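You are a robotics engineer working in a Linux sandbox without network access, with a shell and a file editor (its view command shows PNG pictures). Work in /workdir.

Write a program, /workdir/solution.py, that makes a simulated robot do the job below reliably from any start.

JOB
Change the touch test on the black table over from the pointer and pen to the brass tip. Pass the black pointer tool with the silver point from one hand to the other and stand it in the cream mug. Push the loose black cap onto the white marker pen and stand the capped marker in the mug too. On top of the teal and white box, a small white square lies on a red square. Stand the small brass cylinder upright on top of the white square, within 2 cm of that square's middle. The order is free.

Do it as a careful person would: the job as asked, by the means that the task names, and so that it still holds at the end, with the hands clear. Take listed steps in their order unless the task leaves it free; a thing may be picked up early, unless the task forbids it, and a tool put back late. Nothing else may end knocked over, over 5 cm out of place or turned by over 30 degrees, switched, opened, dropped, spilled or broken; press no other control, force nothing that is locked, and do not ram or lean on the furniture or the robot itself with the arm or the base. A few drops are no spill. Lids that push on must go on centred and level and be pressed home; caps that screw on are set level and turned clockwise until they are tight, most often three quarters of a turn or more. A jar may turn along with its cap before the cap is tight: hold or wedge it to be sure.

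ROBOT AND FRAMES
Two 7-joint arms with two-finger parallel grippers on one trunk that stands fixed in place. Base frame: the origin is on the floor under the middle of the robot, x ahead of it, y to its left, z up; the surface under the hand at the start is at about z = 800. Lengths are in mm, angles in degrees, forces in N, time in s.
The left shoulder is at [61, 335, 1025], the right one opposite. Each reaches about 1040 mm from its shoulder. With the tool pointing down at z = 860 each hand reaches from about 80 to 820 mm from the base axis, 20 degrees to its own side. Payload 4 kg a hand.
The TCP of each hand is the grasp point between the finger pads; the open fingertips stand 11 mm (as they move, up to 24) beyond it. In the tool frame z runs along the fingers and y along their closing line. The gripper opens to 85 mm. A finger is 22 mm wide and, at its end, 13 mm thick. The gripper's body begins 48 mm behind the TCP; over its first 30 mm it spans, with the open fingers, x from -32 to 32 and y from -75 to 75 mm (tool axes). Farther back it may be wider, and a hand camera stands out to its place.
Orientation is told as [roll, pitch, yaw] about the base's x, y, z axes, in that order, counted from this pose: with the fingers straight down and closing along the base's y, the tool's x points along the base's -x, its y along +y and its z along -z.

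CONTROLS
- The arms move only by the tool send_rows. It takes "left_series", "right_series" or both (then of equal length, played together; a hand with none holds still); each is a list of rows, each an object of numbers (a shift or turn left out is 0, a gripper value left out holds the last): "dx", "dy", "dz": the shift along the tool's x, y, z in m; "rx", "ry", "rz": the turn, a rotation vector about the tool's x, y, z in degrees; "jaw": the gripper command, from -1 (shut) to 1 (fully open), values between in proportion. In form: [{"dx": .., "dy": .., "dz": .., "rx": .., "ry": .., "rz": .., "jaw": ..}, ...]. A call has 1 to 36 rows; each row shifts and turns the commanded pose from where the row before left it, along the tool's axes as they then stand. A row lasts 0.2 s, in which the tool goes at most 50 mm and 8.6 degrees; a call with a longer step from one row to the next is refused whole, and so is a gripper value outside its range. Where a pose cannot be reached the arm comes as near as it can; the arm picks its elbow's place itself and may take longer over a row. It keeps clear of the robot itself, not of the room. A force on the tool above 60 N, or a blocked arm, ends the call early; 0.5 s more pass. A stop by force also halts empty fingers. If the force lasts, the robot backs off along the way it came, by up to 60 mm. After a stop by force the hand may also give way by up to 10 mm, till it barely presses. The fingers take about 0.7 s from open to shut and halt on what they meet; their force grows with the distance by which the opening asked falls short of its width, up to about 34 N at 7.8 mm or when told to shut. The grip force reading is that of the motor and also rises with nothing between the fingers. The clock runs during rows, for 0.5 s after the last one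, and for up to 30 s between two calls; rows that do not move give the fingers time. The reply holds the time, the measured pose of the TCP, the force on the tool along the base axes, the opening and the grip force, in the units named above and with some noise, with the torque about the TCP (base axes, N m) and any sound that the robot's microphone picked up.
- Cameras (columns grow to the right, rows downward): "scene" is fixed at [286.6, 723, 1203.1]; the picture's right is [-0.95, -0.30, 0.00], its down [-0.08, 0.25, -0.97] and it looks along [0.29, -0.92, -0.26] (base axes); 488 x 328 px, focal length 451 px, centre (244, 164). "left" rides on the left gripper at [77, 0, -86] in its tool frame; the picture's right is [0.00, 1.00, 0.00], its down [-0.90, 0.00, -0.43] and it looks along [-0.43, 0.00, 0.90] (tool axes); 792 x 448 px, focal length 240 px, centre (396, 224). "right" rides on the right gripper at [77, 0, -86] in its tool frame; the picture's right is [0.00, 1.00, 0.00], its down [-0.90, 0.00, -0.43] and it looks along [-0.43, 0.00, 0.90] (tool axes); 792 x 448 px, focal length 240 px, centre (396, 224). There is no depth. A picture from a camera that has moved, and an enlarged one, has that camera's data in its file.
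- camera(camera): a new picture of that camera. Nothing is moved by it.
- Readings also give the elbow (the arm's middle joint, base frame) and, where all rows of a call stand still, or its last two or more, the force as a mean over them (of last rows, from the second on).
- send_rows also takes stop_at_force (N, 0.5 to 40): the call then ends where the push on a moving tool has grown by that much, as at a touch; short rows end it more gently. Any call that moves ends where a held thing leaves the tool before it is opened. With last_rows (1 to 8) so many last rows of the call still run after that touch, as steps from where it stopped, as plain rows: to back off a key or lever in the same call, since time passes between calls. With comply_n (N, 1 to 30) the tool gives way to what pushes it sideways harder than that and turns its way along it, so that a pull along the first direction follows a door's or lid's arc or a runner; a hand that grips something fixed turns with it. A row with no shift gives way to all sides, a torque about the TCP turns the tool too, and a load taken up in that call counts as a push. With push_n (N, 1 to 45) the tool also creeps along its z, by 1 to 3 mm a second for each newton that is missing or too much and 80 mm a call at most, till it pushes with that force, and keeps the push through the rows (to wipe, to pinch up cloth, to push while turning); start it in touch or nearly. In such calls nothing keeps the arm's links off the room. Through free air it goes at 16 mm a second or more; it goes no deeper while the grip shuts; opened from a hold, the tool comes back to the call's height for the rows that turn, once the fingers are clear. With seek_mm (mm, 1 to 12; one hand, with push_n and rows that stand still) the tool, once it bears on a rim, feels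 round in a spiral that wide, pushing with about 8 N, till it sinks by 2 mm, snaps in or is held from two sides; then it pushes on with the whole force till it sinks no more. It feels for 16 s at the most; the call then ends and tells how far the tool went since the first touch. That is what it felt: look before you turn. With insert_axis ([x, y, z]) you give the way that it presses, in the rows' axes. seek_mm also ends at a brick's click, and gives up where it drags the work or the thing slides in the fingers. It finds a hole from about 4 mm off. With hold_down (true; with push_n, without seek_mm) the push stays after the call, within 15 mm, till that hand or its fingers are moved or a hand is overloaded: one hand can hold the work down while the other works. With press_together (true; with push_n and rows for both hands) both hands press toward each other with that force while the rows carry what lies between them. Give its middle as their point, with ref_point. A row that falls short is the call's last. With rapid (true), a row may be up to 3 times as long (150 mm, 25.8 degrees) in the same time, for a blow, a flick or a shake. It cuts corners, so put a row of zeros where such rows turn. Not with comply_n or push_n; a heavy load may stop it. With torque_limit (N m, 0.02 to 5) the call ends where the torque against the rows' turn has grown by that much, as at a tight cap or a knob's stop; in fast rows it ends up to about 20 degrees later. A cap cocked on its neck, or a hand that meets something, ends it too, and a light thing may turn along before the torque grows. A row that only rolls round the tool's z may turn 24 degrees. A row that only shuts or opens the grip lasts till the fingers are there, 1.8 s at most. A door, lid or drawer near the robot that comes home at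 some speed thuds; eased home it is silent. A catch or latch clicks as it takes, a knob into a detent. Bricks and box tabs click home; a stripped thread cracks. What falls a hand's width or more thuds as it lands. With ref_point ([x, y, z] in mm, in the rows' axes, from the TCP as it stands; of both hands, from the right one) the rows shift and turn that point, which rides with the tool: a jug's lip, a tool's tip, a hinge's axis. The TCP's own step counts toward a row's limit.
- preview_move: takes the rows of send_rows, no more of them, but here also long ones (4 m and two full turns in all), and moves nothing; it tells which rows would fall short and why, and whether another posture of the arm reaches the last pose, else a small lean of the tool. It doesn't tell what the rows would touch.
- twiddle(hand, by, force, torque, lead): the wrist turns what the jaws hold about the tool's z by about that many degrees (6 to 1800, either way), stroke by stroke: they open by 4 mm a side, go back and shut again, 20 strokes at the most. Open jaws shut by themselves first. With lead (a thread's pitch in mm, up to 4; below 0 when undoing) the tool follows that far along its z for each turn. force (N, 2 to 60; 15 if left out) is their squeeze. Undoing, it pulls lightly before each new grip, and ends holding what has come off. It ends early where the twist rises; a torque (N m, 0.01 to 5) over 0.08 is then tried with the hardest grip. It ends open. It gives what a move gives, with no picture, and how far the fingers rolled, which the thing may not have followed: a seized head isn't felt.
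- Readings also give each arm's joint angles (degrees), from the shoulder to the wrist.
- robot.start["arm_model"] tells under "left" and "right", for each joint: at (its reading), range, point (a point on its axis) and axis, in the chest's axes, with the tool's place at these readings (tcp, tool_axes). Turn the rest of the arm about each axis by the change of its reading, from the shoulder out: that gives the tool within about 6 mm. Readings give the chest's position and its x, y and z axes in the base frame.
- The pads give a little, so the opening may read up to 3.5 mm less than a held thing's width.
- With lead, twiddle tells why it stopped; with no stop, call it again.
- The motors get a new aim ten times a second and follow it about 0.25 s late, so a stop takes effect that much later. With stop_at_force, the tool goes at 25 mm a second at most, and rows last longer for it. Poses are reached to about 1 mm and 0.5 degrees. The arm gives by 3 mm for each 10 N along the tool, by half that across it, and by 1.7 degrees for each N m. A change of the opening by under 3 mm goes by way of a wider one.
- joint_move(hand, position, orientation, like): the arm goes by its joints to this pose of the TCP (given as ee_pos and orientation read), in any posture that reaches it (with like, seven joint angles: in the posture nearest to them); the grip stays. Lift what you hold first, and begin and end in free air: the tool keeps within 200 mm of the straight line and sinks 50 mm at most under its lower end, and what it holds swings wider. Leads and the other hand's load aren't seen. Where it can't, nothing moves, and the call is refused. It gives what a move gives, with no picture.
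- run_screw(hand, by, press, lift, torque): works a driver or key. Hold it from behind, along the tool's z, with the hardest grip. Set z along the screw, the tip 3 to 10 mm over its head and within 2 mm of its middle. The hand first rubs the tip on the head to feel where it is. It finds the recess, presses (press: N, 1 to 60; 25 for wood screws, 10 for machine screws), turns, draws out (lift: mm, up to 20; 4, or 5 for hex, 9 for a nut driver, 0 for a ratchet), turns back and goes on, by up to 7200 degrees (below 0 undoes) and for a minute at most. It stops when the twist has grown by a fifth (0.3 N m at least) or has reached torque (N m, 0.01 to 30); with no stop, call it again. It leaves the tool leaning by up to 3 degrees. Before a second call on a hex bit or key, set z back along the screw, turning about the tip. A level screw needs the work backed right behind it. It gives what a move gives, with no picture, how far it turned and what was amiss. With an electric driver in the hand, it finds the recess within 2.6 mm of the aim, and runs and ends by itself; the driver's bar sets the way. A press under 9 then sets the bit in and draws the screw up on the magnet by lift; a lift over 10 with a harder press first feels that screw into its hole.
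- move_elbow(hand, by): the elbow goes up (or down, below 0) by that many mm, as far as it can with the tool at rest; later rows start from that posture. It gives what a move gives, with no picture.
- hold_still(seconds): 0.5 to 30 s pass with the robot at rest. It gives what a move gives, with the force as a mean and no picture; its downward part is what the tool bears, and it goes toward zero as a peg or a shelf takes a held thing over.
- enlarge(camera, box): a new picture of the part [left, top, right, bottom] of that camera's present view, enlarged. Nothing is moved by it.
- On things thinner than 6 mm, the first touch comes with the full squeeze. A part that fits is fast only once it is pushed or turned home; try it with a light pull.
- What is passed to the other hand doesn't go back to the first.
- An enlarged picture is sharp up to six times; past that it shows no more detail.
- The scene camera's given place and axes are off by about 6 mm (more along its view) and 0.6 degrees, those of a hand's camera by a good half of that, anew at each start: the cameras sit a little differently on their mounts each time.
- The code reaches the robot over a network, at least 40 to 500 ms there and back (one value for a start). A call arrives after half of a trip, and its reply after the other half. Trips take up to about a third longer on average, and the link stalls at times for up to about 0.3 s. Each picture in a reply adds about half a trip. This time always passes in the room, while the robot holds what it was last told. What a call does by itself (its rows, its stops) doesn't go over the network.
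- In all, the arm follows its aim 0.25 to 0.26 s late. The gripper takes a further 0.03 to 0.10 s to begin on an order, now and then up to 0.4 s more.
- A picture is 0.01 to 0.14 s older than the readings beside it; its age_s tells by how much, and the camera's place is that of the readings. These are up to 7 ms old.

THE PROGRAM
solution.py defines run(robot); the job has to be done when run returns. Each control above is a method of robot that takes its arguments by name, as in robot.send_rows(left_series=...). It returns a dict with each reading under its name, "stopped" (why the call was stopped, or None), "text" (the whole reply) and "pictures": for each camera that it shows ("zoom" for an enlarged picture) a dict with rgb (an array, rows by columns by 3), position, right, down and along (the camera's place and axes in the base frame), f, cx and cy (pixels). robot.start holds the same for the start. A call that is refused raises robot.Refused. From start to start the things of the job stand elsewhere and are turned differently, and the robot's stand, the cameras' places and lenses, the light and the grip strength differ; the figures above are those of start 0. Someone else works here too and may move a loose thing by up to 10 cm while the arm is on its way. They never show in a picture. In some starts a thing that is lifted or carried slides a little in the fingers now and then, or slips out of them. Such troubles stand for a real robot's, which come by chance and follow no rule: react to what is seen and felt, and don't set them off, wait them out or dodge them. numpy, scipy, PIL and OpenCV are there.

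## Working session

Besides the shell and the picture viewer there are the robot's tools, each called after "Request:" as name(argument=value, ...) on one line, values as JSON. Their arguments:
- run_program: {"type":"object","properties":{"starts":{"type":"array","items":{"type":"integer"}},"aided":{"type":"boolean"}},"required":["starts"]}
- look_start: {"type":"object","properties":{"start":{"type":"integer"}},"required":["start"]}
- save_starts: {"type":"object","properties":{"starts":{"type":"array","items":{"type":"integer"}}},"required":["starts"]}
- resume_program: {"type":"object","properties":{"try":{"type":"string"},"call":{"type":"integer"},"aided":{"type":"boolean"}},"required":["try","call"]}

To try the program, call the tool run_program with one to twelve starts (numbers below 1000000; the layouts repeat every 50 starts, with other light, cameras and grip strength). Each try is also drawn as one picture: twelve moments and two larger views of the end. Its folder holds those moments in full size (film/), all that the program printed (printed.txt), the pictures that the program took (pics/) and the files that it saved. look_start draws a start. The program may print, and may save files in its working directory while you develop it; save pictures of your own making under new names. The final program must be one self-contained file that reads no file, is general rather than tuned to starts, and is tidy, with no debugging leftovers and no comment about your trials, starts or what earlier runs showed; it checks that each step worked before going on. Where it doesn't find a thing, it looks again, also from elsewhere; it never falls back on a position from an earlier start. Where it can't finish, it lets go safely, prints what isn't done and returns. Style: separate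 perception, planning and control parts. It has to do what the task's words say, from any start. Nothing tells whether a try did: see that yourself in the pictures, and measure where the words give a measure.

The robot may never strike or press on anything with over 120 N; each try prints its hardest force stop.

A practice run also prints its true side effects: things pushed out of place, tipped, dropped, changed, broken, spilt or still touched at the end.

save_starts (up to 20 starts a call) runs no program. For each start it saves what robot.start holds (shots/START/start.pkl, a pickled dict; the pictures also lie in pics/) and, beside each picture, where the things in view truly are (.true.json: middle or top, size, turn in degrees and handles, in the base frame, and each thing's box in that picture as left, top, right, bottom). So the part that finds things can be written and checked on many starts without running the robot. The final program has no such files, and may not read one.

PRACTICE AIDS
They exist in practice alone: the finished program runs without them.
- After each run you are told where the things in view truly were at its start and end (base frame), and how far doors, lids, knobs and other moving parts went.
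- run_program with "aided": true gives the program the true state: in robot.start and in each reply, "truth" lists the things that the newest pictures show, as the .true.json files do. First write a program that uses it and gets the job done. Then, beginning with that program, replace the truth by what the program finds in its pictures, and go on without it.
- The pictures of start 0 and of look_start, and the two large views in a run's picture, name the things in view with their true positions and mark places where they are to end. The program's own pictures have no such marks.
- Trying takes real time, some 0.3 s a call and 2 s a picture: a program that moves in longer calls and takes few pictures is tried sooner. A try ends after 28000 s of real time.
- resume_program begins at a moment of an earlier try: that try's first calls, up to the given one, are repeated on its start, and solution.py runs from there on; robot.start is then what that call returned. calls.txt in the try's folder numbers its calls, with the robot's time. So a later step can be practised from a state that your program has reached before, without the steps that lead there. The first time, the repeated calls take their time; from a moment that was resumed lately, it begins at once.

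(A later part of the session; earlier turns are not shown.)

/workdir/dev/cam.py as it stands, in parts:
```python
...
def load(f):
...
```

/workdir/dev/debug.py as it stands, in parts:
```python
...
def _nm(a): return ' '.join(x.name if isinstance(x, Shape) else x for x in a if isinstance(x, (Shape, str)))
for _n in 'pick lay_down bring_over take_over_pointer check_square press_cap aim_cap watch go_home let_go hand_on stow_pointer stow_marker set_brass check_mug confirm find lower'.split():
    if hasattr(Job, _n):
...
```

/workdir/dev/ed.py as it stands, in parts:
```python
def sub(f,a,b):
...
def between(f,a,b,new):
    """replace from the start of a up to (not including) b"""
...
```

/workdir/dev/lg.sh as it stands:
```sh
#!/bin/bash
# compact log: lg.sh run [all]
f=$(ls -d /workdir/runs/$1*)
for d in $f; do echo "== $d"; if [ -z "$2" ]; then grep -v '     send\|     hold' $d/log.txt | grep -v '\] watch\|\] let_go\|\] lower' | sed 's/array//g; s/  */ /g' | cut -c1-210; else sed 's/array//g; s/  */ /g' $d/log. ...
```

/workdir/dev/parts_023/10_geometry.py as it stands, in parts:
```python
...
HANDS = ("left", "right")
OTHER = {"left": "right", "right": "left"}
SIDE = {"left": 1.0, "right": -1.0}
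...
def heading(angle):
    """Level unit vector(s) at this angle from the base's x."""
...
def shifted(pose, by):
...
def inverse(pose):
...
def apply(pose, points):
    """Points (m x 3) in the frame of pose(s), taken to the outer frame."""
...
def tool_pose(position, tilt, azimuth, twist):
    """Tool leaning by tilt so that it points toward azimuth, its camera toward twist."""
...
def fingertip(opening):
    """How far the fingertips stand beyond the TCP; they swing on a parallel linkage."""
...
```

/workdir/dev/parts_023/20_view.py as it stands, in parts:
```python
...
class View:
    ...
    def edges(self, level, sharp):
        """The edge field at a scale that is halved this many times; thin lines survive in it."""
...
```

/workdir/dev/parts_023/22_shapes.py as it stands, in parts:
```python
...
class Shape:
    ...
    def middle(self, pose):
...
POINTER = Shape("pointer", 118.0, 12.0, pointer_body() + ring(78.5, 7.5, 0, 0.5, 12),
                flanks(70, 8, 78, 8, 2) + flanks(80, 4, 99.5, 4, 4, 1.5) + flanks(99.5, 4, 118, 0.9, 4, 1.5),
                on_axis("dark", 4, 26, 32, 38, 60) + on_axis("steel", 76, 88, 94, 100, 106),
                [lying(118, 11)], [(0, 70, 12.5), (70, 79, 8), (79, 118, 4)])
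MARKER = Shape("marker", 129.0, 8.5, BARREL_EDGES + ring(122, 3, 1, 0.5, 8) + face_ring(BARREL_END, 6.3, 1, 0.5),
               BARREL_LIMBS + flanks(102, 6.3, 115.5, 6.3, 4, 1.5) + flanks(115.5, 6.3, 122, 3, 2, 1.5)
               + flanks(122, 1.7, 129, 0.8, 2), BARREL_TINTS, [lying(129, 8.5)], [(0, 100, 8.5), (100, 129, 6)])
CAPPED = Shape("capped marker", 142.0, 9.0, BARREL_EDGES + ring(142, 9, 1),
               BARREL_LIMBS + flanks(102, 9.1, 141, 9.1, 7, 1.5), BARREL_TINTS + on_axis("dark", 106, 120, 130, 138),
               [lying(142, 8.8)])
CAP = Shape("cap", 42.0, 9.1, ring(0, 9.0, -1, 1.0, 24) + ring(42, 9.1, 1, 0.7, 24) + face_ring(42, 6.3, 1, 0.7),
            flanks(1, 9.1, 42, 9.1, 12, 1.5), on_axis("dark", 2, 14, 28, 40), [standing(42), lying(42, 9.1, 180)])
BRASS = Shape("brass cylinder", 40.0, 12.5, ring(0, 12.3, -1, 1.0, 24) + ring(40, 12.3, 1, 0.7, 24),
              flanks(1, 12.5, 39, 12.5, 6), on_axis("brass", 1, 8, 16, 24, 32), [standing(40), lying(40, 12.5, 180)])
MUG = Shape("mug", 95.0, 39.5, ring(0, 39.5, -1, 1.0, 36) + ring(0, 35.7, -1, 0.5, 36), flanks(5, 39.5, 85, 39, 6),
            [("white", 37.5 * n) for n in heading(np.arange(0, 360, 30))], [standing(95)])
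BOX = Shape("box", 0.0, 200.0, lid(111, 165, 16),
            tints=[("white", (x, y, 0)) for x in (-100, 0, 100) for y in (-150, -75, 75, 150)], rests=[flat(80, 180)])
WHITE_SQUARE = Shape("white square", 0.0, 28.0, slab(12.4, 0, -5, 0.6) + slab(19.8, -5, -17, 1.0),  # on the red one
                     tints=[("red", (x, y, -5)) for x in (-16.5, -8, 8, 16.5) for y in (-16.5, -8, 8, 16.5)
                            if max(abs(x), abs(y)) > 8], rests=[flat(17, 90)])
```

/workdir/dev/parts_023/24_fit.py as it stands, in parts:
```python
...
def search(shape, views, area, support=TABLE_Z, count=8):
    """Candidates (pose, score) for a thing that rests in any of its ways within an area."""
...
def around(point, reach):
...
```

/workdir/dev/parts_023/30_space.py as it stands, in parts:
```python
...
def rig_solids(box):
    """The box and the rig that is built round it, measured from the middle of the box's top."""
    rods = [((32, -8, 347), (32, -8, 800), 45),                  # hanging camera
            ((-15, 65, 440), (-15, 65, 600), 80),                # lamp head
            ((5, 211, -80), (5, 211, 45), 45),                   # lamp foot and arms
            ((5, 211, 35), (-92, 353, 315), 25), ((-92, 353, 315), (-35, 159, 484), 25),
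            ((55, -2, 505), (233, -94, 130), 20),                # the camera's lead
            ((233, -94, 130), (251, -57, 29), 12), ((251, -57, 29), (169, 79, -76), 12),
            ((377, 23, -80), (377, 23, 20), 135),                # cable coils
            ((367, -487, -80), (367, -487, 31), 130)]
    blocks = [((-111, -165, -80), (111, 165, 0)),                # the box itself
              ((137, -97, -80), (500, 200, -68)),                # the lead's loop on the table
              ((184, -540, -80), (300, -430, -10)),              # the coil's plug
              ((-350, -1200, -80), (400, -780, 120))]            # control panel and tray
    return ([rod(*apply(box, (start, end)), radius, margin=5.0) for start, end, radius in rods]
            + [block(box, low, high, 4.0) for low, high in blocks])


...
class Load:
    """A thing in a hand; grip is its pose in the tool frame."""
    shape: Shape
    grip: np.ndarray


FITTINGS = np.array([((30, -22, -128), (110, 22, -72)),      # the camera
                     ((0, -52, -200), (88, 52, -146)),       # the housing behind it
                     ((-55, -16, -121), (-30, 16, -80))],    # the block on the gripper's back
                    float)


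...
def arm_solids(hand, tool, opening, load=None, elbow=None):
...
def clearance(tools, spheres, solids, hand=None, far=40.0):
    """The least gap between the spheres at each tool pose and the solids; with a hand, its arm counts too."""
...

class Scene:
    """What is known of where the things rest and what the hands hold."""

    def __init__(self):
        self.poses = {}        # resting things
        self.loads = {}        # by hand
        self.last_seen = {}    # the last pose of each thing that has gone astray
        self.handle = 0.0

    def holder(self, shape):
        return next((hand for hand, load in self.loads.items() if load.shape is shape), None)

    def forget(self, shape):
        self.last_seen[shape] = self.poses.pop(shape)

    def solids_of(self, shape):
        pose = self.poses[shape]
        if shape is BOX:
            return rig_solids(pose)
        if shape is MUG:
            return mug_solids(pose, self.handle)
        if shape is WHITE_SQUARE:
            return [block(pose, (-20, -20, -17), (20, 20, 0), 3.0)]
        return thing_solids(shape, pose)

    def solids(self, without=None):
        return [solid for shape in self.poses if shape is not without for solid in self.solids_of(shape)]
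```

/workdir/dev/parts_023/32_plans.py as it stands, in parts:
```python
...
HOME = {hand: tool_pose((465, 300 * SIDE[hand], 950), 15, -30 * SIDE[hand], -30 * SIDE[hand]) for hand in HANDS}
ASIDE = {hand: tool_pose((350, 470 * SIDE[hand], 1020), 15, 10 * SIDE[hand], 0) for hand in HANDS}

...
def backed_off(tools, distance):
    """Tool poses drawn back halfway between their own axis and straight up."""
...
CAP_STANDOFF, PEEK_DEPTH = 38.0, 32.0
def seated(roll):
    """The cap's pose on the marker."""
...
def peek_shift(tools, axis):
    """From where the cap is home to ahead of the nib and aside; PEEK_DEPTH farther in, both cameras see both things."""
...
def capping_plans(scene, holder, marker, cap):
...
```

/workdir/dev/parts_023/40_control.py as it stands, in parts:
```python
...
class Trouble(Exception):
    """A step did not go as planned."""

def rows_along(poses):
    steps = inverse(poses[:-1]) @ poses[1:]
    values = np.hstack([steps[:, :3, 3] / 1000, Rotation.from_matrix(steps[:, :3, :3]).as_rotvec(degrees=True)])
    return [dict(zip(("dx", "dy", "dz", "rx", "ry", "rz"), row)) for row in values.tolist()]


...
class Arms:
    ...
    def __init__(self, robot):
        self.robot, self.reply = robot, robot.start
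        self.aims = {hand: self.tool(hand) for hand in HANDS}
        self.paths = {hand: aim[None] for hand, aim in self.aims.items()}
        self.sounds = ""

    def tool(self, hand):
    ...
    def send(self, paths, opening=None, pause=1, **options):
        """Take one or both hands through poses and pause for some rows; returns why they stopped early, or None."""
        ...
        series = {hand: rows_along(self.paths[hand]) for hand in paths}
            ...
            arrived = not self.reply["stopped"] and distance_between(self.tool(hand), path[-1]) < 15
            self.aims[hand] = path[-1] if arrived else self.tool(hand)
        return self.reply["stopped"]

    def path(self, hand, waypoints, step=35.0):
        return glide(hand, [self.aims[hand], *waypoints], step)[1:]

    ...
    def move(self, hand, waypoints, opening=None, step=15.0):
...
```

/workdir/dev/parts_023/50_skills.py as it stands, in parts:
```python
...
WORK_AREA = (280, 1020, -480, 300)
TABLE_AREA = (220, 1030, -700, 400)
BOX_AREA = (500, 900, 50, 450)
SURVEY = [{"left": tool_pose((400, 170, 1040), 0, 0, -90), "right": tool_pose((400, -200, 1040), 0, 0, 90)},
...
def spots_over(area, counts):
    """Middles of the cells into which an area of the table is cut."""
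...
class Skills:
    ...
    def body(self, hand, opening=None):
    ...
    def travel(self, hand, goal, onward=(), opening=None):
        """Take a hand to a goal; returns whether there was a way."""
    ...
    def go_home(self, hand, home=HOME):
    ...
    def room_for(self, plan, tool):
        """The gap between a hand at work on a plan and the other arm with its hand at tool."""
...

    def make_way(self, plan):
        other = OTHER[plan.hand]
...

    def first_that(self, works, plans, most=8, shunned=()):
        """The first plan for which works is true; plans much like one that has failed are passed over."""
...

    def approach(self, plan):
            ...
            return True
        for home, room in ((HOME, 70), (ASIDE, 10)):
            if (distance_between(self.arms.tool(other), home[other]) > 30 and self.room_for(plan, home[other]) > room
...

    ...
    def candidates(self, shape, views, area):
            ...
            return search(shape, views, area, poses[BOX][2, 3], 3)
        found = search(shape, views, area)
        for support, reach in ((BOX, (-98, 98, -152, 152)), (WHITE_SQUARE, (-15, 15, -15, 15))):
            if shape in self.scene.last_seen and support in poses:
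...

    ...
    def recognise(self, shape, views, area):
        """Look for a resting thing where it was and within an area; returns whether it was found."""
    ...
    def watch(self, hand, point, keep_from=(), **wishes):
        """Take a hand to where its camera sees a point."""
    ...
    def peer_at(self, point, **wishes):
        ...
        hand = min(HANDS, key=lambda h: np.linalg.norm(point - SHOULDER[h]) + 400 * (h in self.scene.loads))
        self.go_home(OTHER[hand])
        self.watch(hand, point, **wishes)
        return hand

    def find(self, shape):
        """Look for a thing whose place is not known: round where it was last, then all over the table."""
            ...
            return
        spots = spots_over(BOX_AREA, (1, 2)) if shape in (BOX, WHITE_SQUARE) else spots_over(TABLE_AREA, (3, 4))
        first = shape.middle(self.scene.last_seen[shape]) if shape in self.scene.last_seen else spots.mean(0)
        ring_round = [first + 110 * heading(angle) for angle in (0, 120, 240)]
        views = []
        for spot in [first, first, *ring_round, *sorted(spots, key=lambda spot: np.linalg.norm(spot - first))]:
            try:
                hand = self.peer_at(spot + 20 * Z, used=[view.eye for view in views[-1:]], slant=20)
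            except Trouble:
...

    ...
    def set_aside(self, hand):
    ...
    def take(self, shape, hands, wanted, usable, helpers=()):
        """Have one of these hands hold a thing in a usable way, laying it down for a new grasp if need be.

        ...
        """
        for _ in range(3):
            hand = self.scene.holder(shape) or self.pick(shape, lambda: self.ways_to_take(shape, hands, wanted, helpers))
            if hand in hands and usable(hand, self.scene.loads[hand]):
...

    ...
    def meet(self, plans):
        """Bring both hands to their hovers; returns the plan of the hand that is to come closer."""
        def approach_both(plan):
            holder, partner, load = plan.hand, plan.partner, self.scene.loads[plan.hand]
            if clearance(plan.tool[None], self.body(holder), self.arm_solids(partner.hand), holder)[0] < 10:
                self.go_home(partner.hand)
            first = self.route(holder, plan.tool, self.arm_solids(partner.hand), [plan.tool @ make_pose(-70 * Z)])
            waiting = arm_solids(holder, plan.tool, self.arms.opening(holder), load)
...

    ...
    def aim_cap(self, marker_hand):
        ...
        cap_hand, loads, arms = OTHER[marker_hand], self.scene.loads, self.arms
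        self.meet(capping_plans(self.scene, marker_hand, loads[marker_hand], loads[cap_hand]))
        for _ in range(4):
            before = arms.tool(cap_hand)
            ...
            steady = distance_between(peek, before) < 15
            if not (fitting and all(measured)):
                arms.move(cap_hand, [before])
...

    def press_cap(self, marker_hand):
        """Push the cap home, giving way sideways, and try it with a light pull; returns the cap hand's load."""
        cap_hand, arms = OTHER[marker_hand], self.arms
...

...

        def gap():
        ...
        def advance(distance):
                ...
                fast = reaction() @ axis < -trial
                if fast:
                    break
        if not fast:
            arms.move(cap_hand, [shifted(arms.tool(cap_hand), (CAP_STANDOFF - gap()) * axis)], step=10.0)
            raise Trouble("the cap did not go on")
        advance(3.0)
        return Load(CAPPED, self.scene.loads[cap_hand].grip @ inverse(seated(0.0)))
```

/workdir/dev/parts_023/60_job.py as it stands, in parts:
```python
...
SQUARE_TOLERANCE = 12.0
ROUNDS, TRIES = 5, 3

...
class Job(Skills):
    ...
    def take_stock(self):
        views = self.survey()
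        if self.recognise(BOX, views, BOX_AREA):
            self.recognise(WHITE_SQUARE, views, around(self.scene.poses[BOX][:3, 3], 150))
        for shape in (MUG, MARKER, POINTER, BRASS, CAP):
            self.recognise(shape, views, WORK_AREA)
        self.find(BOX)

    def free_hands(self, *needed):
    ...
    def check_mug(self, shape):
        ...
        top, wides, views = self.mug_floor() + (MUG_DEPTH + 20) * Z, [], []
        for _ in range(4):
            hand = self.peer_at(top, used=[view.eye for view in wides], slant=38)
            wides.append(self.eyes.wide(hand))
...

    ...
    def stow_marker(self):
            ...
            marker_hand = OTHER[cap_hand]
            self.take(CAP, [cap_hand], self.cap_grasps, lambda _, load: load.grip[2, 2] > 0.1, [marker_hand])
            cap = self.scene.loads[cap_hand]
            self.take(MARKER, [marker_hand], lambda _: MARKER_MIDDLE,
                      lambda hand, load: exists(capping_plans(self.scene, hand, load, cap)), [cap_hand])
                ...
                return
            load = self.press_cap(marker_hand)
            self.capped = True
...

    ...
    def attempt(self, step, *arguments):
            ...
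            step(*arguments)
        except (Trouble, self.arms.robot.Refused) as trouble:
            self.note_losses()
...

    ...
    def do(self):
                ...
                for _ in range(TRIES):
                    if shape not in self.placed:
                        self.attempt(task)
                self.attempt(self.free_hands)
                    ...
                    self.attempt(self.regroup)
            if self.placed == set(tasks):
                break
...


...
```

```bash
cd /workdir/dev; cat > e1.py <<'EOF'
from ed import *
# table area
sub('30_space.py','''              ((-350, -1200, -80), (400, -780, 120))]            # control panel and tray
''','''              ((-350, -1200, -80), (400, -780, 120)),            # control panel and tray
              ((-700, 520, -880), (700, 1000, 900))]             # the racks beyond the table's end
''')
sub('30_space.py','''class Scene:
    """What is known''','''TABLE_EXTENT = (-490, 330, -960, 150)    # from the middle of the box


class Scene:
    """What is known''')
sub('30_space.py','''    def solids_of(self, shape):''','''    def on_table(self, area):
        """The part of an area (x0, x1, y0, y1) that lies on the table, or a strip of the edge next to it."""
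        x0, x1, y0, y1 = np.repeat(self.poses[BOX][:2, 3], 2) + TABLE_EXTENT
        return np.clip(area, (x0, x0 + 40, y0, y0 + 40), (x1 - 40, x1, y1 - 40, y1))

    def solids_of(self, shape):''')
sub('50_skills.py','''TABLE_AREA = (220, 1030, -700, 400)
''','''ANYWHERE = (0, 1500, -1000, 1000)
''')
sub('50_skills.py','found = search(shape, views, area)\n','found = search(shape, views, self.scene.on_table(area))\n')
sub('50_skills.py','''        spots = spots_over(BOX_AREA, (1, 2)) if shape in (BOX, WHITE_SQUARE) else spots_over(TABLE_AREA, (3, 4))
        first = shape.middle(self.scene.last_seen[shape]) if shape in self.scene.last_seen else spots.mean(0)
        ring_round = [first + 110 * heading(angle) for angle in (0, 120, 240)]
        views = []
        for spot in [first, first, *ring_round, *sorted(spots, key=lambda spot: np.linalg.norm(spot - first))]:
            try:
''','''        area, counts = (BOX_AREA, (1, 2)) if shape in (BOX, WHITE_SQUARE) else (self.scene.on_table(ANYWHERE), (3, 4))
        spots = spots_over(area, counts)
        first = shape.middle(self.scene.last_seen[shape]) if shape in self.scene.last_seen else spots.mean(0)
        ring_round = [first + 110 * heading(angle) for angle in (0, 120, 240)]
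        views = []
        for spot in [first, first, *ring_round, *sorted(spots, key=lambda spot: np.linalg.norm(spot - first))]:
            spot = np.append(np.clip(spot[:2], area[::2], area[1::2]), spot[2])
            try:
''')
sub('60_job.py','''        if self.recognise(BOX, views, BOX_AREA):
            self.recognise(WHITE_SQUARE, views, around(self.scene.poses[BOX][:3, 3], 150))
        for shape in (MUG, MARKER, POINTER, BRASS, CAP):
            self.recognise(shape, views, WORK_AREA)
        self.find(BOX)
''','''        self.recognise(BOX, views, BOX_AREA)
        self.find(BOX)
        self.recognise(WHITE_SQUARE, views, around(self.scene.poses[BOX][:3, 3], 150))
        for shape in (MUG, MARKER, POINTER, BRASS, CAP):
            self.recognise(shape, views, WORK_AREA)
''')
# waiting with a load
sub('32_plans.py','''ASIDE = {hand''','''WAITING = {hand: tool_pose((410, 170 * SIDE[hand], 885), 5, 0, -30 * SIDE[hand]) for hand in HANDS}
ASIDE = {hand''')
between('50_skills.py','    def make_way(self, plan):','    def first_that','''    def homes(self, hand):
        """Where a hand may wait, with the room that it is to leave there; a load stays low and far from the edges."""
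        return [(WAITING, 40)] * (hand in self.scene.loads) + [(HOME, 70), (ASIDE, 10)]

    def make_way(self, plan):
        other = OTHER[plan.hand]
        roomy = (home for home, room in self.homes(other) if self.room_for(plan, home[other]) > room)
        self.go_home(other, next(roomy, ASIDE))

''')
sub('50_skills.py','for home, room in ((HOME, 70), (ASIDE, 10)):','for home, room in self.homes(other):')
sub('50_skills.py','''        self.go_home(OTHER[hand])
        self.watch(hand, point, **wishes)
''','''        other = OTHER[hand]
        far_off = (home for home, _ in self.homes(other) if np.linalg.norm((home[other][:3, 3] - point)[:2]) > 200)
        self.go_home(other, next(far_off, ASIDE))
        self.watch(hand, point, **wishes)
''')
sub('50_skills.py','''            if clearance(plan.tool[None], self.body(holder), self.arm_solids(partner.hand), holder)[0] < 10:
                self.go_home(partner.hand)
''','''            in_the_way = self.room_for(plan, self.arms.tool(partner.hand)) < 10
            if in_the_way and not self.travel(partner.hand, backed_off(partner.hover, 60)):
                self.make_way(plan)
''')
# firm cap
sub('30_space.py','''    shape: Shape
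    grip: np.ndarray

''','''    shape: Shape
    grip: np.ndarray

    def is_firm(self):
        """Whether enough of its length lies between the pads for it to bear a push without swivelling."""
        x, _, z = apply(self.grip, np.outer(np.arange(0.5, self.shape.length), Z)).T
        return np.sum((np.abs(x) < 11) & (z < fingertip(2 * self.shape.radius))) >= 12

''')
sub('60_job.py','''            self.take(CAP, [cap_hand], self.cap_grasps, lambda _, load: load.grip[2, 2] > 0.1, [marker_hand])
''','''            self.take(CAP, [cap_hand], self.cap_grasps,
                      lambda _, load: load.grip[2, 2] > 0.1 and load.is_firm(), [marker_hand])
''')
sub('60_job.py','load = self.press_cap(marker_hand)','load = self.put_cap_on(marker_hand)')
sub('50_skills.py','''        for _ in range(3):
            hand = self.scene.holder(shape)''','''        for _ in range(4):
            hand = self.scene.holder(shape)''')
sub('50_skills.py','''        self.meet(capping_plans(self.scene, marker_hand, loads[marker_hand], loads[cap_hand]))
        for _ in range(4):''','''        for _ in range(4):''')
sub('50_skills.py','if not (fitting and all(measured)):','if not (fitting and all(measured) and loads[cap_hand].is_firm()):')
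sub('50_skills.py','''try it with a light pull; returns the cap hand's load."""''','''try it with a light pull; returns whether it is fast."""''')
between('50_skills.py','        if not fast:\n',None,'''        if fast:
            advance(3.0)
        else:
            hover = shifted(arms.tool(cap_hand), (CAP_STANDOFF - gap()) * axis)
            arms.move(cap_hand, [hover, shifted(seat, peek_shift(seat, axis))], step=10.0)
        return fast

    def put_cap_on(self, marker_hand):
        """Bring the hands together and cap the marker; returns the cap hand's load."""
        cap_hand, loads = OTHER[marker_hand], self.scene.loads
        self.meet(capping_plans(self.scene, marker_hand, loads[marker_hand], loads[cap_hand]))
        if not (self.press_cap(marker_hand) or self.press_cap(marker_hand)):
            self.set_aside(cap_hand)
            raise Trouble("the cap did not go on")
        return Load(CAPPED, loads[cap_hand].grip @ inverse(seated(0.0)))
''')
# knocks
sub('40_control.py','''def rows_along(poses):''','''class Knock(Exception):
    """A hand ran into something."""


def rows_along(poses):''')
sub('40_control.py','''        self.sounds = ""
''','''        self.sounds, self.knocks = "", 0
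''')
sub('40_control.py','''            self.aims[hand] = path[-1] if arrived else self.tool(hand)
''','''            self.aims[hand] = path[-1] if arrived else self.tool(hand)
        if "passed its limit" in str(self.reply["stopped"]):
            self.knocks += 1
            raise Knock(self.reply["stopped"])
''')
sub('60_job.py','except (Trouble, self.arms.robot.Refused) as trouble:','except (Trouble, Knock, self.arms.robot.Refused) as trouble:')
sub('60_job.py','ROUNDS, TRIES = 5, 3','ROUNDS, TRIES, MOST_KNOCKS = 5, 3, 2')
sub('60_job.py','''                    if shape not in self.placed:
                        self.attempt(task)''','''                    if shape not in self.placed and self.arms.knocks < MOST_KNOCKS:
                        self.attempt(task)''')
sub('60_job.py','if self.placed == set(tasks):','if self.placed == set(tasks) or self.arms.knocks >= MOST_KNOCKS:')
EOF
python3 e1.py; cd ..; sed -i "s/check_square press_cap aim_cap/check_square put_cap_on press_cap aim_cap/" dev/debug.py; dev/build.sh; cat dev/t_plan.py | head -40; grep -n TABLE_AREA dev/*.py parts/*.py | head
```

```text
2327 solution.py
from lib import *
import json
def truth(k):
    T={}
    for f in glob.glob(f'/workdir/shots/{k}/pics/*.true.json'):
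        d=json.load(open(f))
        for t in (d if isinstance(d,list) else d.get('things',d)): T[t['name']]=t
    return T
def scene_of(k):
    T=truth(k);s=Scene()
    for sh in(POINTER,MARKER,CAP,BRASS,MUG):
        xy,yaw=true_xy(sh,T)
        s.poses[sh]=make_pose((*xy,800))@turn(Z,yaw)@sh.rests[0].pose
        if sh is MUG:s.handle=yaw
    m=true_xy(MARKER,T)[0]
    s.poses[BOX]=make_pose((m[0]+81,m[1]+353,880))@turn(Z,-1);s.poses[WHITE_SQUARE]=make_pose((m[0]+68,m[1]+326,897))
    return s
def desc(hand,t):
    z=t[:3,2];return f'[{hand[0]} tilt {angle_between(-Z,z):.0f} az {bearing(z):.0f} tw {twist_of(hand,t):.0f} s {strain(hand,t):.1f}]'
def first(g):
    t=time.time();p=next(g,None);return p,time.time()-t
if __name__=='__main__':
  for k in map(int,sys.argv[1:]):
    s=scene_of(k);out=f'{k}: '
    for sh,ch,sk in((POINTER,POINTER_MIDDLE,(0,)),(POINTER,POINTER_ANYHOW,np.arange(-45,46,15)),(BRASS,BRASS_END,(0,)),(MARKER,MARKER_MIDDLE,(0,)),(CAP,CAP_END,(0,))):
        out+=f'\n   {sh.name[:6]}'
        for h in HANDS:
            p,dt=first(pick_plans(s,h,HOME[h],sh,ch,sk))
            out+=f' {dt:.1f}s '+('none' if p is None else f'{p.cost:.1f} o{p.opening:.0f}'+desc(h,p.tool))
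    print(out)
dev/e1.py:19:sub('50_skills.py','''TABLE_AREA = (220, 1030, -700, 400)
dev/e1.py:23:sub('50_skills.py','''        spots = spots_over(BOX_AREA, (1, 2)) if shape in (BOX, WHITE_SQUARE) else spots_over(TABLE_AREA, (3, 4))
```

Request:
run_program(starts=[23,5,12,25,26,27])

```text
start 23: the program ran to its end; ended at 385 s after 221 calls; force stops 0; side effects: none; picture: runs/024_start23/film.png
truly, at the start (base frame, mm): black pointer tool middle [740.0, -9.0, 811.0], turned 27.0 degrees; mug middle [730.0, -209.0, 847.0], turned 20.0 degrees; white marker pen middle [622.0, -136.0, 808.0], turned -2.0 degrees; brass test cylinder middle [454.0, -147.0, 820.0], turned -177.0 degrees; white square middle [690.0, 190.0, 894.0], turned 0.0 degrees; black marker cap middle [499.0, -180.0, 821.0], turned 0.0 degrees; lamp head middle [698.0, 285.0, 1375.0], turned to 0.0 degrees (shut -25.0, open 25.0); red test square middle [690.0, 190.0, 886.0], turned 0.0 degrees
truly, at the end (base frame, mm): black pointer tool middle [701.0, -204.0, 865.0], turned -43.0 degrees; mug middle [730.0, -209.0, 847.0], turned 20.0 degrees; white marker pen middle [722.0, -230.0, 871.0], turned 25.0 degrees; brass test cylinder middle [692.0, 191.0, 917.0], turned -147.0 degrees; white square middle [690.0, 190.0, 894.0], turned 0.0 degrees; red test square middle [690.0, 190.0, 886.0], turned 0.0 degrees; black marker cap middle [721.0, -229.0, 928.0], turned -8.0 degrees; teal and white box middle [703.0, 217.0, 840.0], turned -1.0 degrees; lamp swivel foot middle [708.0, 428.0, 890.0], turned to 0.0 degrees (shut -60.0, open 60.0); lower lamp arm middle [648.0, 513.0, 1084.0], turned to 0.0 degrees (shut -20.0, open 20.0); upper lamp arm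 middle [643.0, 519.0, 1245.0], turned to 0.0 degrees (shut -25.0, open 25.0); camera lead middle [878.0, 189.0, 1028.0]
truly, parts that move: lamp head turns from -25 (shut) to 25 (open) degrees: 0 at the start, 0 to 0 on the way, 0 at the end; lower lamp arm turns from -20 (shut) to 20 (open) degrees: 0 at the start, 0 to 0 on the way, 0 at the end; lamp swivel foot turns from -60 (shut) to 60 (open) degrees: 0 at the start, 0 to 0 on the way, 0 at the end; upper lamp arm turns from -25 (shut) to 25 (open) degrees: 0 at the start, 0 to 0 on the way, 0 at the end
Trouble: the pointer slipped out of the fingers
Done.
placed 3 calls 221 cpu 77

start 5: the program ran to its end; ended at 293 s after 186 calls; force stops 0; side effects: none; picture: runs/024_start5/film.png
truly, at the start (base frame, mm): black pointer tool middle [506.0, -45.0, 811.0], turned 74.0 degrees; mug middle [582.0, -223.0, 847.0], turned -94.0 degrees; white marker pen middle [572.0, -36.0, 808.0], turned -2.0 degrees; brass test cylinder middle [639.0, 58.0, 820.0], turned 85.0 degrees; white square middle [640.0, 290.0, 894.0], turned 0.0 degrees; black marker cap middle [449.0, -80.0, 821.0], turned 0.0 degrees; lamp head middle [648.0, 385.0, 1375.0], turned to 0.0 degrees (shut -25.0, open 25.0)
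truly, at the end (base frame, mm): black pointer tool middle [569.0, -197.0, 865.0], turned -21.0 degrees; mug middle [582.0, -223.0, 847.0], turned -94.0 degrees; white marker pen middle [602.0, -192.0, 872.0], turned 47.0 degrees; brass test cylinder middle [641.0, 291.0, 917.0], turned 83.0 degrees; white square middle [640.0, 290.0, 894.0], turned 0.0 degrees; red test square middle [640.0, 290.0, 886.0], turned 0.0 degrees; black marker cap middle [610.0, -189.0, 928.0], turned -2.0 degrees; teal and white box middle [653.0, 317.0, 840.0], turned -1.0 degrees; lamp swivel foot middle [658.0, 528.0, 890.0], turned to 0.0 degrees (shut -60.0, open 60.0); camera lead middle [828.0, 289.0, 1028.0]
truly, parts that move: lamp head turns from -25 (shut) to 25 (open) degrees: 0 at the start, 0 to 0 on the way, 0 at the end; lamp swivel foot turns from -60 (shut) to 60 (open) degrees: 0 at the start, 0 to 0 on the way, 0 at the end; lower lamp arm turns from -20 (shut) to 20 (open) degrees: 0 at the start, 0 to 0 on the way, 0 at the end; upper lamp arm turns from -25 (shut) to 25 (open) degrees: 0 at the start, 0 to 0 on the way, 0 at the end
Done.
placed 3 calls 186 cpu 74

start 12: the program ran to its end; ended at 329 s after 186 calls; force stops 0; side effects: none; picture: runs/024_start12/film.png
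truly, at the start (base frame, mm): black pointer tool middle [653.0, 52.0, 811.0], turned 168.0 degrees; mug middle [725.0, -102.0, 847.0], turned 45.0 degrees; white marker pen middle [622.0, -86.0, 808.0], turned -2.0 degrees; brass test cylinder middle [483.0, 51.0, 820.0], turned -39.0 degrees; white square middle [690.0, 240.0, 894.0], turned 0.0 degrees; red test square middle [690.0, 240.0, 886.0], turned 0.0 degrees; black marker cap middle [499.0, -130.0, 821.0], turned 0.0 degrees; lamp head middle [698.0, 335.0, 1375.0], turned to 0.0 degrees (shut -25.0, open 25.0); teal and white box middle [703.0, 267.0, 840.0], turned -1.0 degrees
truly, at the end (base frame, mm): black pointer tool middle [698.0, -122.0, 866.0], turned 6.0 degrees; mug middle [725.0, -102.0, 847.0], turned 45.0 degrees; white marker pen middle [733.0, -108.0, 871.0], turned 87.0 degrees; brass test cylinder middle [690.0, 241.0, 917.0], turned -43.0 degrees; white square middle [690.0, 240.0, 894.0], turned 0.0 degrees; red test square middle [690.0, 240.0, 886.0], turned 0.0 degrees; teal and white box middle [703.0, 267.0, 840.0], turned -1.0 degrees; lamp swivel foot middle [708.0, 478.0, 890.0], turned to 0.0 degrees (shut -60.0, open 60.0); black marker cap middle [743.0, -104.0, 927.0], turned 21.0 degrees; lower lamp arm middle [648.0, 563.0, 1084.0], turned to 0.0 degrees (shut -20.0, open 20.0); camera lead middle [878.0, 239.0, 1028.0]; upper lamp arm middle [643.0, 569.0, 1245.0], turned to 0.0 degrees (shut -25.0, open 25.0)
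truly, parts that move: lamp head turns from -25 (shut) to 25 (open) degrees: 0 at the start, 0 to 0 on the way, 0 at the end; lamp swivel foot turns from -60 (shut) to 60 (open) degrees: 0 at the start, 0 to 0 on the way, 0 at the end; lower lamp arm turns from -20 (shut) to 20 (open) degrees: 0 at the start, 0 to 0 on the way, 0 at the end; upper lamp arm turns from -25 (shut) to 25 (open) degrees: 0 at the start, 0 to 0 on the way, 0 at the end
Done.
placed 3 calls 186 cpu 69

start 25: the program ran to its end; ended at 1594 s after 995 calls; force stops 0; side effects: none; picture: runs/024_start25/film.png
truly, at the start (base frame, mm): black pointer tool middle [708.0, -72.0, 811.0], turned -48.0 degrees; mug middle [620.0, -242.0, 847.0], turned 90.0 degrees; white marker pen middle [572.0, -86.0, 808.0], turned -2.0 degrees; brass test cylinder middle [793.0, 70.0, 820.0], turned -33.0 degrees; white square middle [640.0, 240.0, 894.0], turned 0.0 degrees; red test square middle [640.0, 240.0, 886.0], turned 0.0 degrees; teal and white box middle [653.0, 267.0, 840.0], turned -1.0 degrees; black marker cap middle [449.0, -130.0, 821.0], turned 0.0 degrees; lamp head middle [648.0, 335.0, 1375.0], turned to 0.0 degrees (shut -25.0, open 25.0); camera lead middle [828.0, 239.0, 1028.0]; lower lamp arm middle [598.0, 563.0, 1084.0], turned to 0.0 degrees (shut -20.0, open 20.0); lamp swivel foot middle [658.0, 478.0, 890.0], turned to 0.0 degrees (shut -60.0, open 60.0)
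truly, at the end (base frame, mm): black pointer tool middle [620.0, -262.0, 858.0], turned -120.0 degrees; mug middle [620.0, -242.0, 847.0], turned 90.0 degrees; white marker pen middle [439.0, -121.0, 809.0], turned 135.0 degrees; brass test cylinder middle [639.0, 241.0, 917.0], turned -33.0 degrees; white square middle [640.0, 240.0, 894.0], turned 0.0 degrees; red test square middle [640.0, 240.0, 886.0], turned 0.0 degrees; teal and white box middle [653.0, 267.0, 840.0], turned -1.0 degrees; black marker cap middle [480.0, -81.0, 810.0], turned 135.0 degrees; lamp swivel foot middle [658.0, 478.0, 890.0], turned to 0.0 degrees (shut -60.0, open 60.0); lower lamp arm middle [598.0, 563.0, 1084.0], turned to 0.0 degrees (shut -20.0, open 20.0); camera lead middle [828.0, 239.0, 1028.0]; upper lamp arm middle [593.0, 569.0, 1245.0], turned to 0.0 degrees (shut -25.0, open 25.0)
truly, parts that move: lamp head turns from -25 (shut) to 25 (open) degrees: 0 at the start, 0 to 0 on the way, 0 at the end; lower lamp arm turns from -20 (shut) to 20 (open) degrees: 0 at the start, 0 to 0 on the way, 0 at the end; lamp swivel foot turns from -60 (shut) to 60 (open) degrees: 0 at the start, 0 to 0 on the way, 0 at the end; upper lamp arm turns from -25 (shut) to 25 (open) degrees: 0 at the start, 0 to 0 on the way, 0 at the end
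Trouble: no usable grasp of the capped marker was found
Trouble: the capped marker slipped out of the fingers
Trouble: no usable grasp of the capped marker was found
Trouble: the capped marker slipped out of the fingers
Trouble: no usable grasp of the capped marker was found
Trouble: no usable grasp of the capped marker was found
Trouble: the capped marker slipped out of the fingers
Trouble: no usable grasp of the capped marker was found
Trouble: the capped marker slipped out of the fingers
Trouble: no usable grasp of the capped marker was found
Trouble: no usable grasp of the capped marker was found
Trouble: no usable grasp of the capped marker was found
Trouble: the capped marker slipped out of the fingers
Trouble: no usable grasp of the capped marker was found
Trouble: no usable grasp of the capped marker was found
Not done: the marker is not capped and standing in the mug
placed 2 calls 995 cpu 521

start 26: the program ran to its end; ended at 331 s after 176 calls; force stops 0; side effects: none; picture: runs/024_start26/film.png
truly, at the start (base frame, mm): black pointer tool middle [912.0, -45.0, 811.0], turned -158.0 degrees; mug middle [711.0, -204.0, 847.0], turned -20.0 degrees; white marker pen middle [572.0, -136.0, 808.0], turned -2.0 degrees; brass test cylinder middle [494.0, 38.0, 820.0], turned -108.0 degrees; white square middle [640.0, 190.0, 894.0], turned 0.0 degrees; red test square middle [640.0, 190.0, 886.0], turned 0.0 degrees; teal and white box middle [653.0, 217.0, 840.0], turned -1.0 degrees; lamp head middle [648.0, 285.0, 1375.0], turned to 0.0 degrees (shut -25.0, open 25.0); camera lead middle [828.0, 189.0, 1028.0]; black marker cap middle [449.0, -180.0, 821.0], turned 0.0 degrees; lower lamp arm middle [598.0, 513.0, 1084.0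], turned to 0.0 degrees (shut -20.0, open 20.0); lamp swivel foot middle [658.0, 428.0, 890.0], turned to 0.0 degrees (shut -60.0, open 60.0); upper lamp arm middle [593.0, 519.0, 1245.0], turned to 0.0 degrees (shut -25.0, open 25.0)
truly, at the end (base frame, mm): black pointer tool middle [683.0, -192.0, 863.0], turned -50.0 degrees; mug middle [711.0, -204.0, 847.0], turned -20.0 degrees; white marker pen middle [712.0, -184.0, 871.0], turned 49.0 degrees; brass test cylinder middle [639.0, 193.0, 917.0], turned -108.0 degrees; white square middle [639.0, 190.0, 894.0], turned 0.0 degrees; red test square middle [640.0, 190.0, 886.0], turned 0.0 degrees; teal and white box middle [653.0, 217.0, 840.0], turned -1.0 degrees; lamp swivel foot middle [658.0, 428.0, 890.0], turned to 0.0 degrees (shut -60.0, open 60.0); black marker cap middle [711.0, -184.0, 928.0], turned 27.0 degrees; lower lamp arm middle [598.0, 513.0, 1084.0], turned to 0.0 degrees (shut -20.0, open 20.0); camera lead middle [828.0, 189.0, 1028.0]; upper lamp arm middle [593.0, 519.0, 1245.0], turned to 0.0 degrees (shut -25.0, open 25.0)
truly, parts that move: lamp head turns from -25 (shut) to 25 (open) degrees: 0 at the start, 0 to 0 on the way, 0 at the end; lower lamp arm turns from -20 (shut) to 20 (open) degrees: 0 at the start, 0 to 0 on the way, 0 at the end; lamp swivel foot turns from -60 (shut) to 60 (open) degrees: 0 at the start, 0 to 0 on the way, 0 at the end; upper lamp arm turns from -25 (shut) to 25 (open) degrees: 0 at the start, 0 to 0 on the way, 0 at the end
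Done.
placed 3 calls 176 cpu 70

start 27: the program ran to its end; ended at 294 s after 156 calls; force stops 0; side effects: none; picture: runs/024_start27/film.png
truly, at the start (base frame, mm): black pointer tool middle [826.0, 69.0, 811.0], turned -114.0 degrees; mug middle [675.0, -118.0, 847.0], turned 122.0 degrees; white marker pen middle [572.0, -86.0, 808.0], turned -2.0 degrees; brass test cylinder middle [775.0, -122.0, 820.0], turned 143.0 degrees; white square middle [640.0, 240.0, 894.0], turned 0.0 degrees; black marker cap middle [449.0, -130.0, 821.0], turned 0.0 degrees; lamp head middle [648.0, 335.0, 1375.0], turned to 0.0 degrees (shut -25.0, open 25.0); red test square middle [640.0, 240.0, 886.0], turned 0.0 degrees
truly, at the end (base frame, mm): black pointer tool middle [688.0, -128.0, 858.0], turned -19.0 degrees; mug middle [675.0, -118.0, 847.0], turned 122.0 degrees; white marker pen middle [677.0, -149.0, 871.0], turned 28.0 degrees; brass test cylinder middle [775.0, -122.0, 820.0], turned 143.0 degrees; white square middle [640.0, 240.0, 894.0], turned 0.0 degrees; red test square middle [640.0, 240.0, 886.0], turned 0.0 degrees; teal and white box middle [653.0, 267.0, 840.0], turned -1.0 degrees; black marker cap middle [675.0, -149.0, 928.0], turned -1.0 degrees; lamp swivel foot middle [658.0, 478.0, 890.0], turned to 0.0 degrees (shut -60.0, open 60.0); lower lamp arm middle [598.0, 563.0, 1084.0], turned to 0.0 degrees (shut -20.0, open 20.0); camera lead middle [828.0, 239.0, 1028.0]; upper lamp arm middle [593.0, 569.0, 1245.0], turned to 0.0 degrees (shut -25.0, open 25.0)
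truly, parts that move: lamp head turns from -25 (shut) to 25 (open) degrees: 0 at the start, 0 to 0 on the way, 0 at the end; lamp swivel foot turns from -60 (shut) to 60 (open) degrees: 0 at the start, 0 to 0 on the way, 0 at the end; lower lamp arm turns from -20 (shut) to 20 (open) degrees: 0 at the start, 0 to 0 on the way, 0 at the end; upper lamp arm turns from -25 (shut) to 25 (open) degrees: 0 at the start, 0 to 0 on the way, 0 at the end
Trouble: no way was found to get there
Trouble: no way was found to get there
Trouble: no way was found to get there
Trouble: no way was found to get there
Trouble: no way was found to get there
Trouble: no way was found to get there
Trouble: no way was found to get there
Trouble: no way was found to get there
Trouble: no way was found to get there
Trouble: no way was found to get there
Trouble: no way was found to get there
Trouble: no way was found to get there
Trouble: no way was found to get there
Trouble: no way was found to get there
Trouble: no way was found to get there
Not done: the brass cylinder is not standing on the white square
placed 2 calls 156 cpu 111
```

```bash
cd /workdir; dev/lg.sh 024_start25 | sed -n '1,75p' | cut -c1-170; dev/lg.sh 024_start27 | grep -n "brass\|in mug\|mug True" | head -12 | cut -c1-170
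```

```text
== /workdir/runs/024_start25
[9 9s c10] recognise box True 0.7 (([650.2, 264.5, 880. ]), 0, 1) None
[10 9s c11] recognise white square True 0.49 (([638.2, 238.8, 897. ]), 0, 1) None
[10 9s c12] recognise mug True 0.63 (([ 619. , -259.8, 847.5]), 0, -1) None
[10 9s c14] recognise marker True 0.45 (([570.5, -86. , 808.5]), 89, 0) None
[10 9s c18] recognise pointer True 0.51 (([706.8, -72.5, 811. ]), -48, 0) None
[10 9s c19] recognise brass cylinder True 0.62 (([791. , 69.2, 820. ]), 0, -1) None
[10 9s c30] recognise cap True 0.48 (([ 449.4, -130.2, 821. ]), 0, -1) None
[10 9s c30] stow_pointer 
[10 9s c30] pick pointer
[12 40s c31] plan 1.4 l[700. -65. 830.] tilt 20 az -48 tw -48 48.0 o[-52.6 -0. 0.6] ax70.0
[16 42s c32] recognise pointer True 0.63 (([706.8, -73. , 811. ]), -48, 0) None
[22 52s c33] take_over_pointer left
[31 64s c35] held pointer left 2 0.49 o[-52.6 -0. 0.6] ax70.0 -> o[-50.1 0. 7. ] ax74.9 | mid [416. 36.7 893.4] tilt 162.0 None
[34 71s c35] hand_on left
[36 74s c35] bring_over right mug
[36 74s c36] plan 2.3 r[ 623. -254. 925.] tilt 26 az 60 tw 60 40.0 
[44 86s c38] held pointer right 2 0.45 o[ 5.3 -0.3 1.3] ax-30.1 -> o[ 3.1 -0.4 4. ] ax-31.3 | mid [ 621.4 -254.8 983.4] tilt 174.9 None
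[46 86s c39] recognise mug True 0.59 (([ 619. , -260.8, 847.5]), 0, -1) None
[46 86s c39] plan 1.1 r[ 622. -254. 928.] tilt 27 az 50 tw 50 40.0 
[51 98s c39] recognise mug True 0.48 (([ 619. , -259.8, 847.5]), 0, -1) None
[53 100s c39] check_mug pointer
[63 108s c41] recognise mug True 0.6 (([ 619. , -260. , 847.5]), 0, -1) None
[63 108s c46] in mug pointer 0.13 [ 617.6 -260.6 859.5] tilt 150.6 None
[63 108s c46] stow_marker 
[63 108s c47] pick cap
[65 118s c47] plan 0.5 l[ 445. -125. 842.] tilt 35 az -45 tw -45 44.0 o[5.7 0. 3.7] ax-35.0
[69 121s c50] recognise cap True 0.71 (([ 449.6, -130.5, 821. ]), 0, -1) None
[75 133s c50] pick marker
[77 136s c51] plan 0.9 r[570. -92. 826.] tilt 0 az 60 tw 89 44.0 o[-58. -0. 17.5] ax90.0
[81 141s c52] recognise marker True 0.54 (([571.5, -85.8, 808.5]), 88, 0) None
[86 149s c52] put_cap_on right
[91 156s c53] press_cap right
[91 156s c53] aim_cap right
[96 159s c53] held cap left 2 0.52 o[5.7 0. 3.7] ax-35.0 -> o[5.2 0.3 3.7] ax-35.0 | mid [442.4 66.6 948.4] tilt 113.6 None
[98 159s c54] held marker right 2 0.44 o[-59. -0. 17.5] ax90.0 -> o[-58.5 -0.5 16. ] ax90.0 | mid [422.5 15. 899.7] tilt 66.0 None
[113 182s c54] hand_on right
[115 185s c55] lay_down left left
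[115 185s c64] plan 4.4 l[482. -73. 858.] tilt 43 az -111 tw 25 34.0 
[125 207s c66] recognise capped marker True 0.43 (([ 480.6, -178.9, 808.8]), 37, 0) None
[125 207s c66] pick capped marker
[125 207s c66] plan 1.9 l[ 532. -138. 828.] tilt 30 az -131 tw 49 48.0 o[-109.1 0. 84.9] ax120.0
[129 211s c68] recognise capped marker True 0.52 (([ 479.6, -178.2, 808.8]), 37, 0) None
[136 222s c69] lay_down left left
[136 222s c75] plan 1.3 l[488. -72. 828.] tilt 30 az -135 tw 45 34.0 
[142 236s c76] recognise capped marker True 0.5 (([ 438.9, -115.2, 808.8]), 44, 0) None
[142 236s c76] pick capped marker
[142 236s c77] plan 1.1 l[486. -69. 828.] tilt 30 az -136 tw 44 44.0 o[-109.1 0. 84.9] ax120.0
[146 239s c78] recognise capped marker True 0.54 (([ 438.9, -115.7, 808.8]), 45, 0) None
[151 247s c79] lay_down left left
[151 247s c84] plan 1.1 l[487. -73. 828.] tilt 30 az -135 tw 45 34.0 
[157 261s c85] recognise capped marker True 0.48 (([ 439.6, -119.1, 808.8]), 46, 0) None
[157 261s c85] pick capped marker
[157 261s c86] plan 1.1 l[486. -72. 828.] tilt 30 az -134 tw 46 44.0 o[-109.1 0. 84.9] ax120.0
[161 263s c87] recognise capped marker True 0.53 (([ 438.3, -120.1, 808.8]), 46, 0) None
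[167 273s c89] lay_down left left
[167 273s c91] plan 1.1 l[487. -73. 828.] tilt 30 az -135 tw 45 34.0 
[174 286s c93] recognise capped marker True 0.48 (([ 440. , -117.5, 808.8]), 46, 0) None
[174 286s c93] TROUBLE in stow_marker no usable grasp of the capped marker was found
[174 286s c93] stow_marker 
[174 286s c93] pick capped marker
[174 286s c93] plan 1.1 l[486. -70. 828.] tilt 30 az -134 tw 46 44.0 o[-109.1 0. 84.9] ax120.0
[178 288s c94] recognise capped marker True 0.53 (([ 439. , -118.2, 808.8]), 46, 0) None
[186 300s c94] TROUBLE in pick the capped marker slipped out of the fingers
[186 300s c94] stow_marker 
[186 300s c94] pick capped marker
[191 307s c96] recognise capped marker True 0.57 (([ 470. , -139.2, 808.8]), 35, 0) None
[193 310s c97] plan 1.9 l[ 523. -100. 828.] tilt 30 az -133 tw 47 48.0 o[-109.1 0. 84.9] ax120.0
[197 314s c98] recognise capped marker True 0.5 (([ 469.3, -140.5, 808.8]), 35, 0) None
[204 325s c100] lay_down left left
[204 325s c104] plan 1.2 l[486. -74. 828.] tilt 30 az -135 tw 45 34.0 
[211 339s c105] recognise capped marker True 0.5 (([ 439.7, -119.5, 808.8]), 45, 0) None
[211 339s c105] pick capped marker
[211 339s c106] plan 1.1 l[486. -73. 828.] tilt 30 az -135 tw 45 44.0 o[-109.1 0. 84.9] ax120.0
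[215 341s c107] recognise capped marker True 0.55 (([ 440. , -119.2, 808.8]), 45, 0) None
5:[11 12s c10] recognise mug True 0.65 (([ 684.8, -133.2, 847.5]), 0, -1) None
8:[13 12s c18] recognise brass cylinder True 0.63 (([ 775.2, -122.2, 820. ]), 0, -1) None
20:[51 95s c39] recognise mug True 0.59 (([ 683.5, -133.8, 847.5]), 0, -1) None
22:[55 106s c40] recognise mug True 0.54 (([ 683.2, -134.5, 847.5]), 0, -1) None
24:[67 119s c41] recognise mug True 0.55 (([ 684. , -133.2, 847.5]), 0, -1) None
25:[67 119s c46] in mug pointer 0.18 [ 688.4 -128.8 859. ] tilt 149.7 None
33:[84 152s c52] recognise brass cylinder True 0.21 (([ 775.2, -122.2, 820. ]), 0, -1) None
43:[131 214s c59] recognise mug True 0.48 (([ 683.8, -133. , 847.5]), 0, -1) None
45:[136 227s c59] recognise mug True 0.53 (([ 685. , -130. , 847.5]), 0, -1) None
47:[148 240s c61] recognise mug True 0.54 (([ 683.8, -133.2, 847.5]), 0, -1) None
48:[148 240s c63] in mug capped marker 0.22 [ 677.5 -160.1 872.4] tilt 7.8 None
49:[148 240s c63] set_brass 
```

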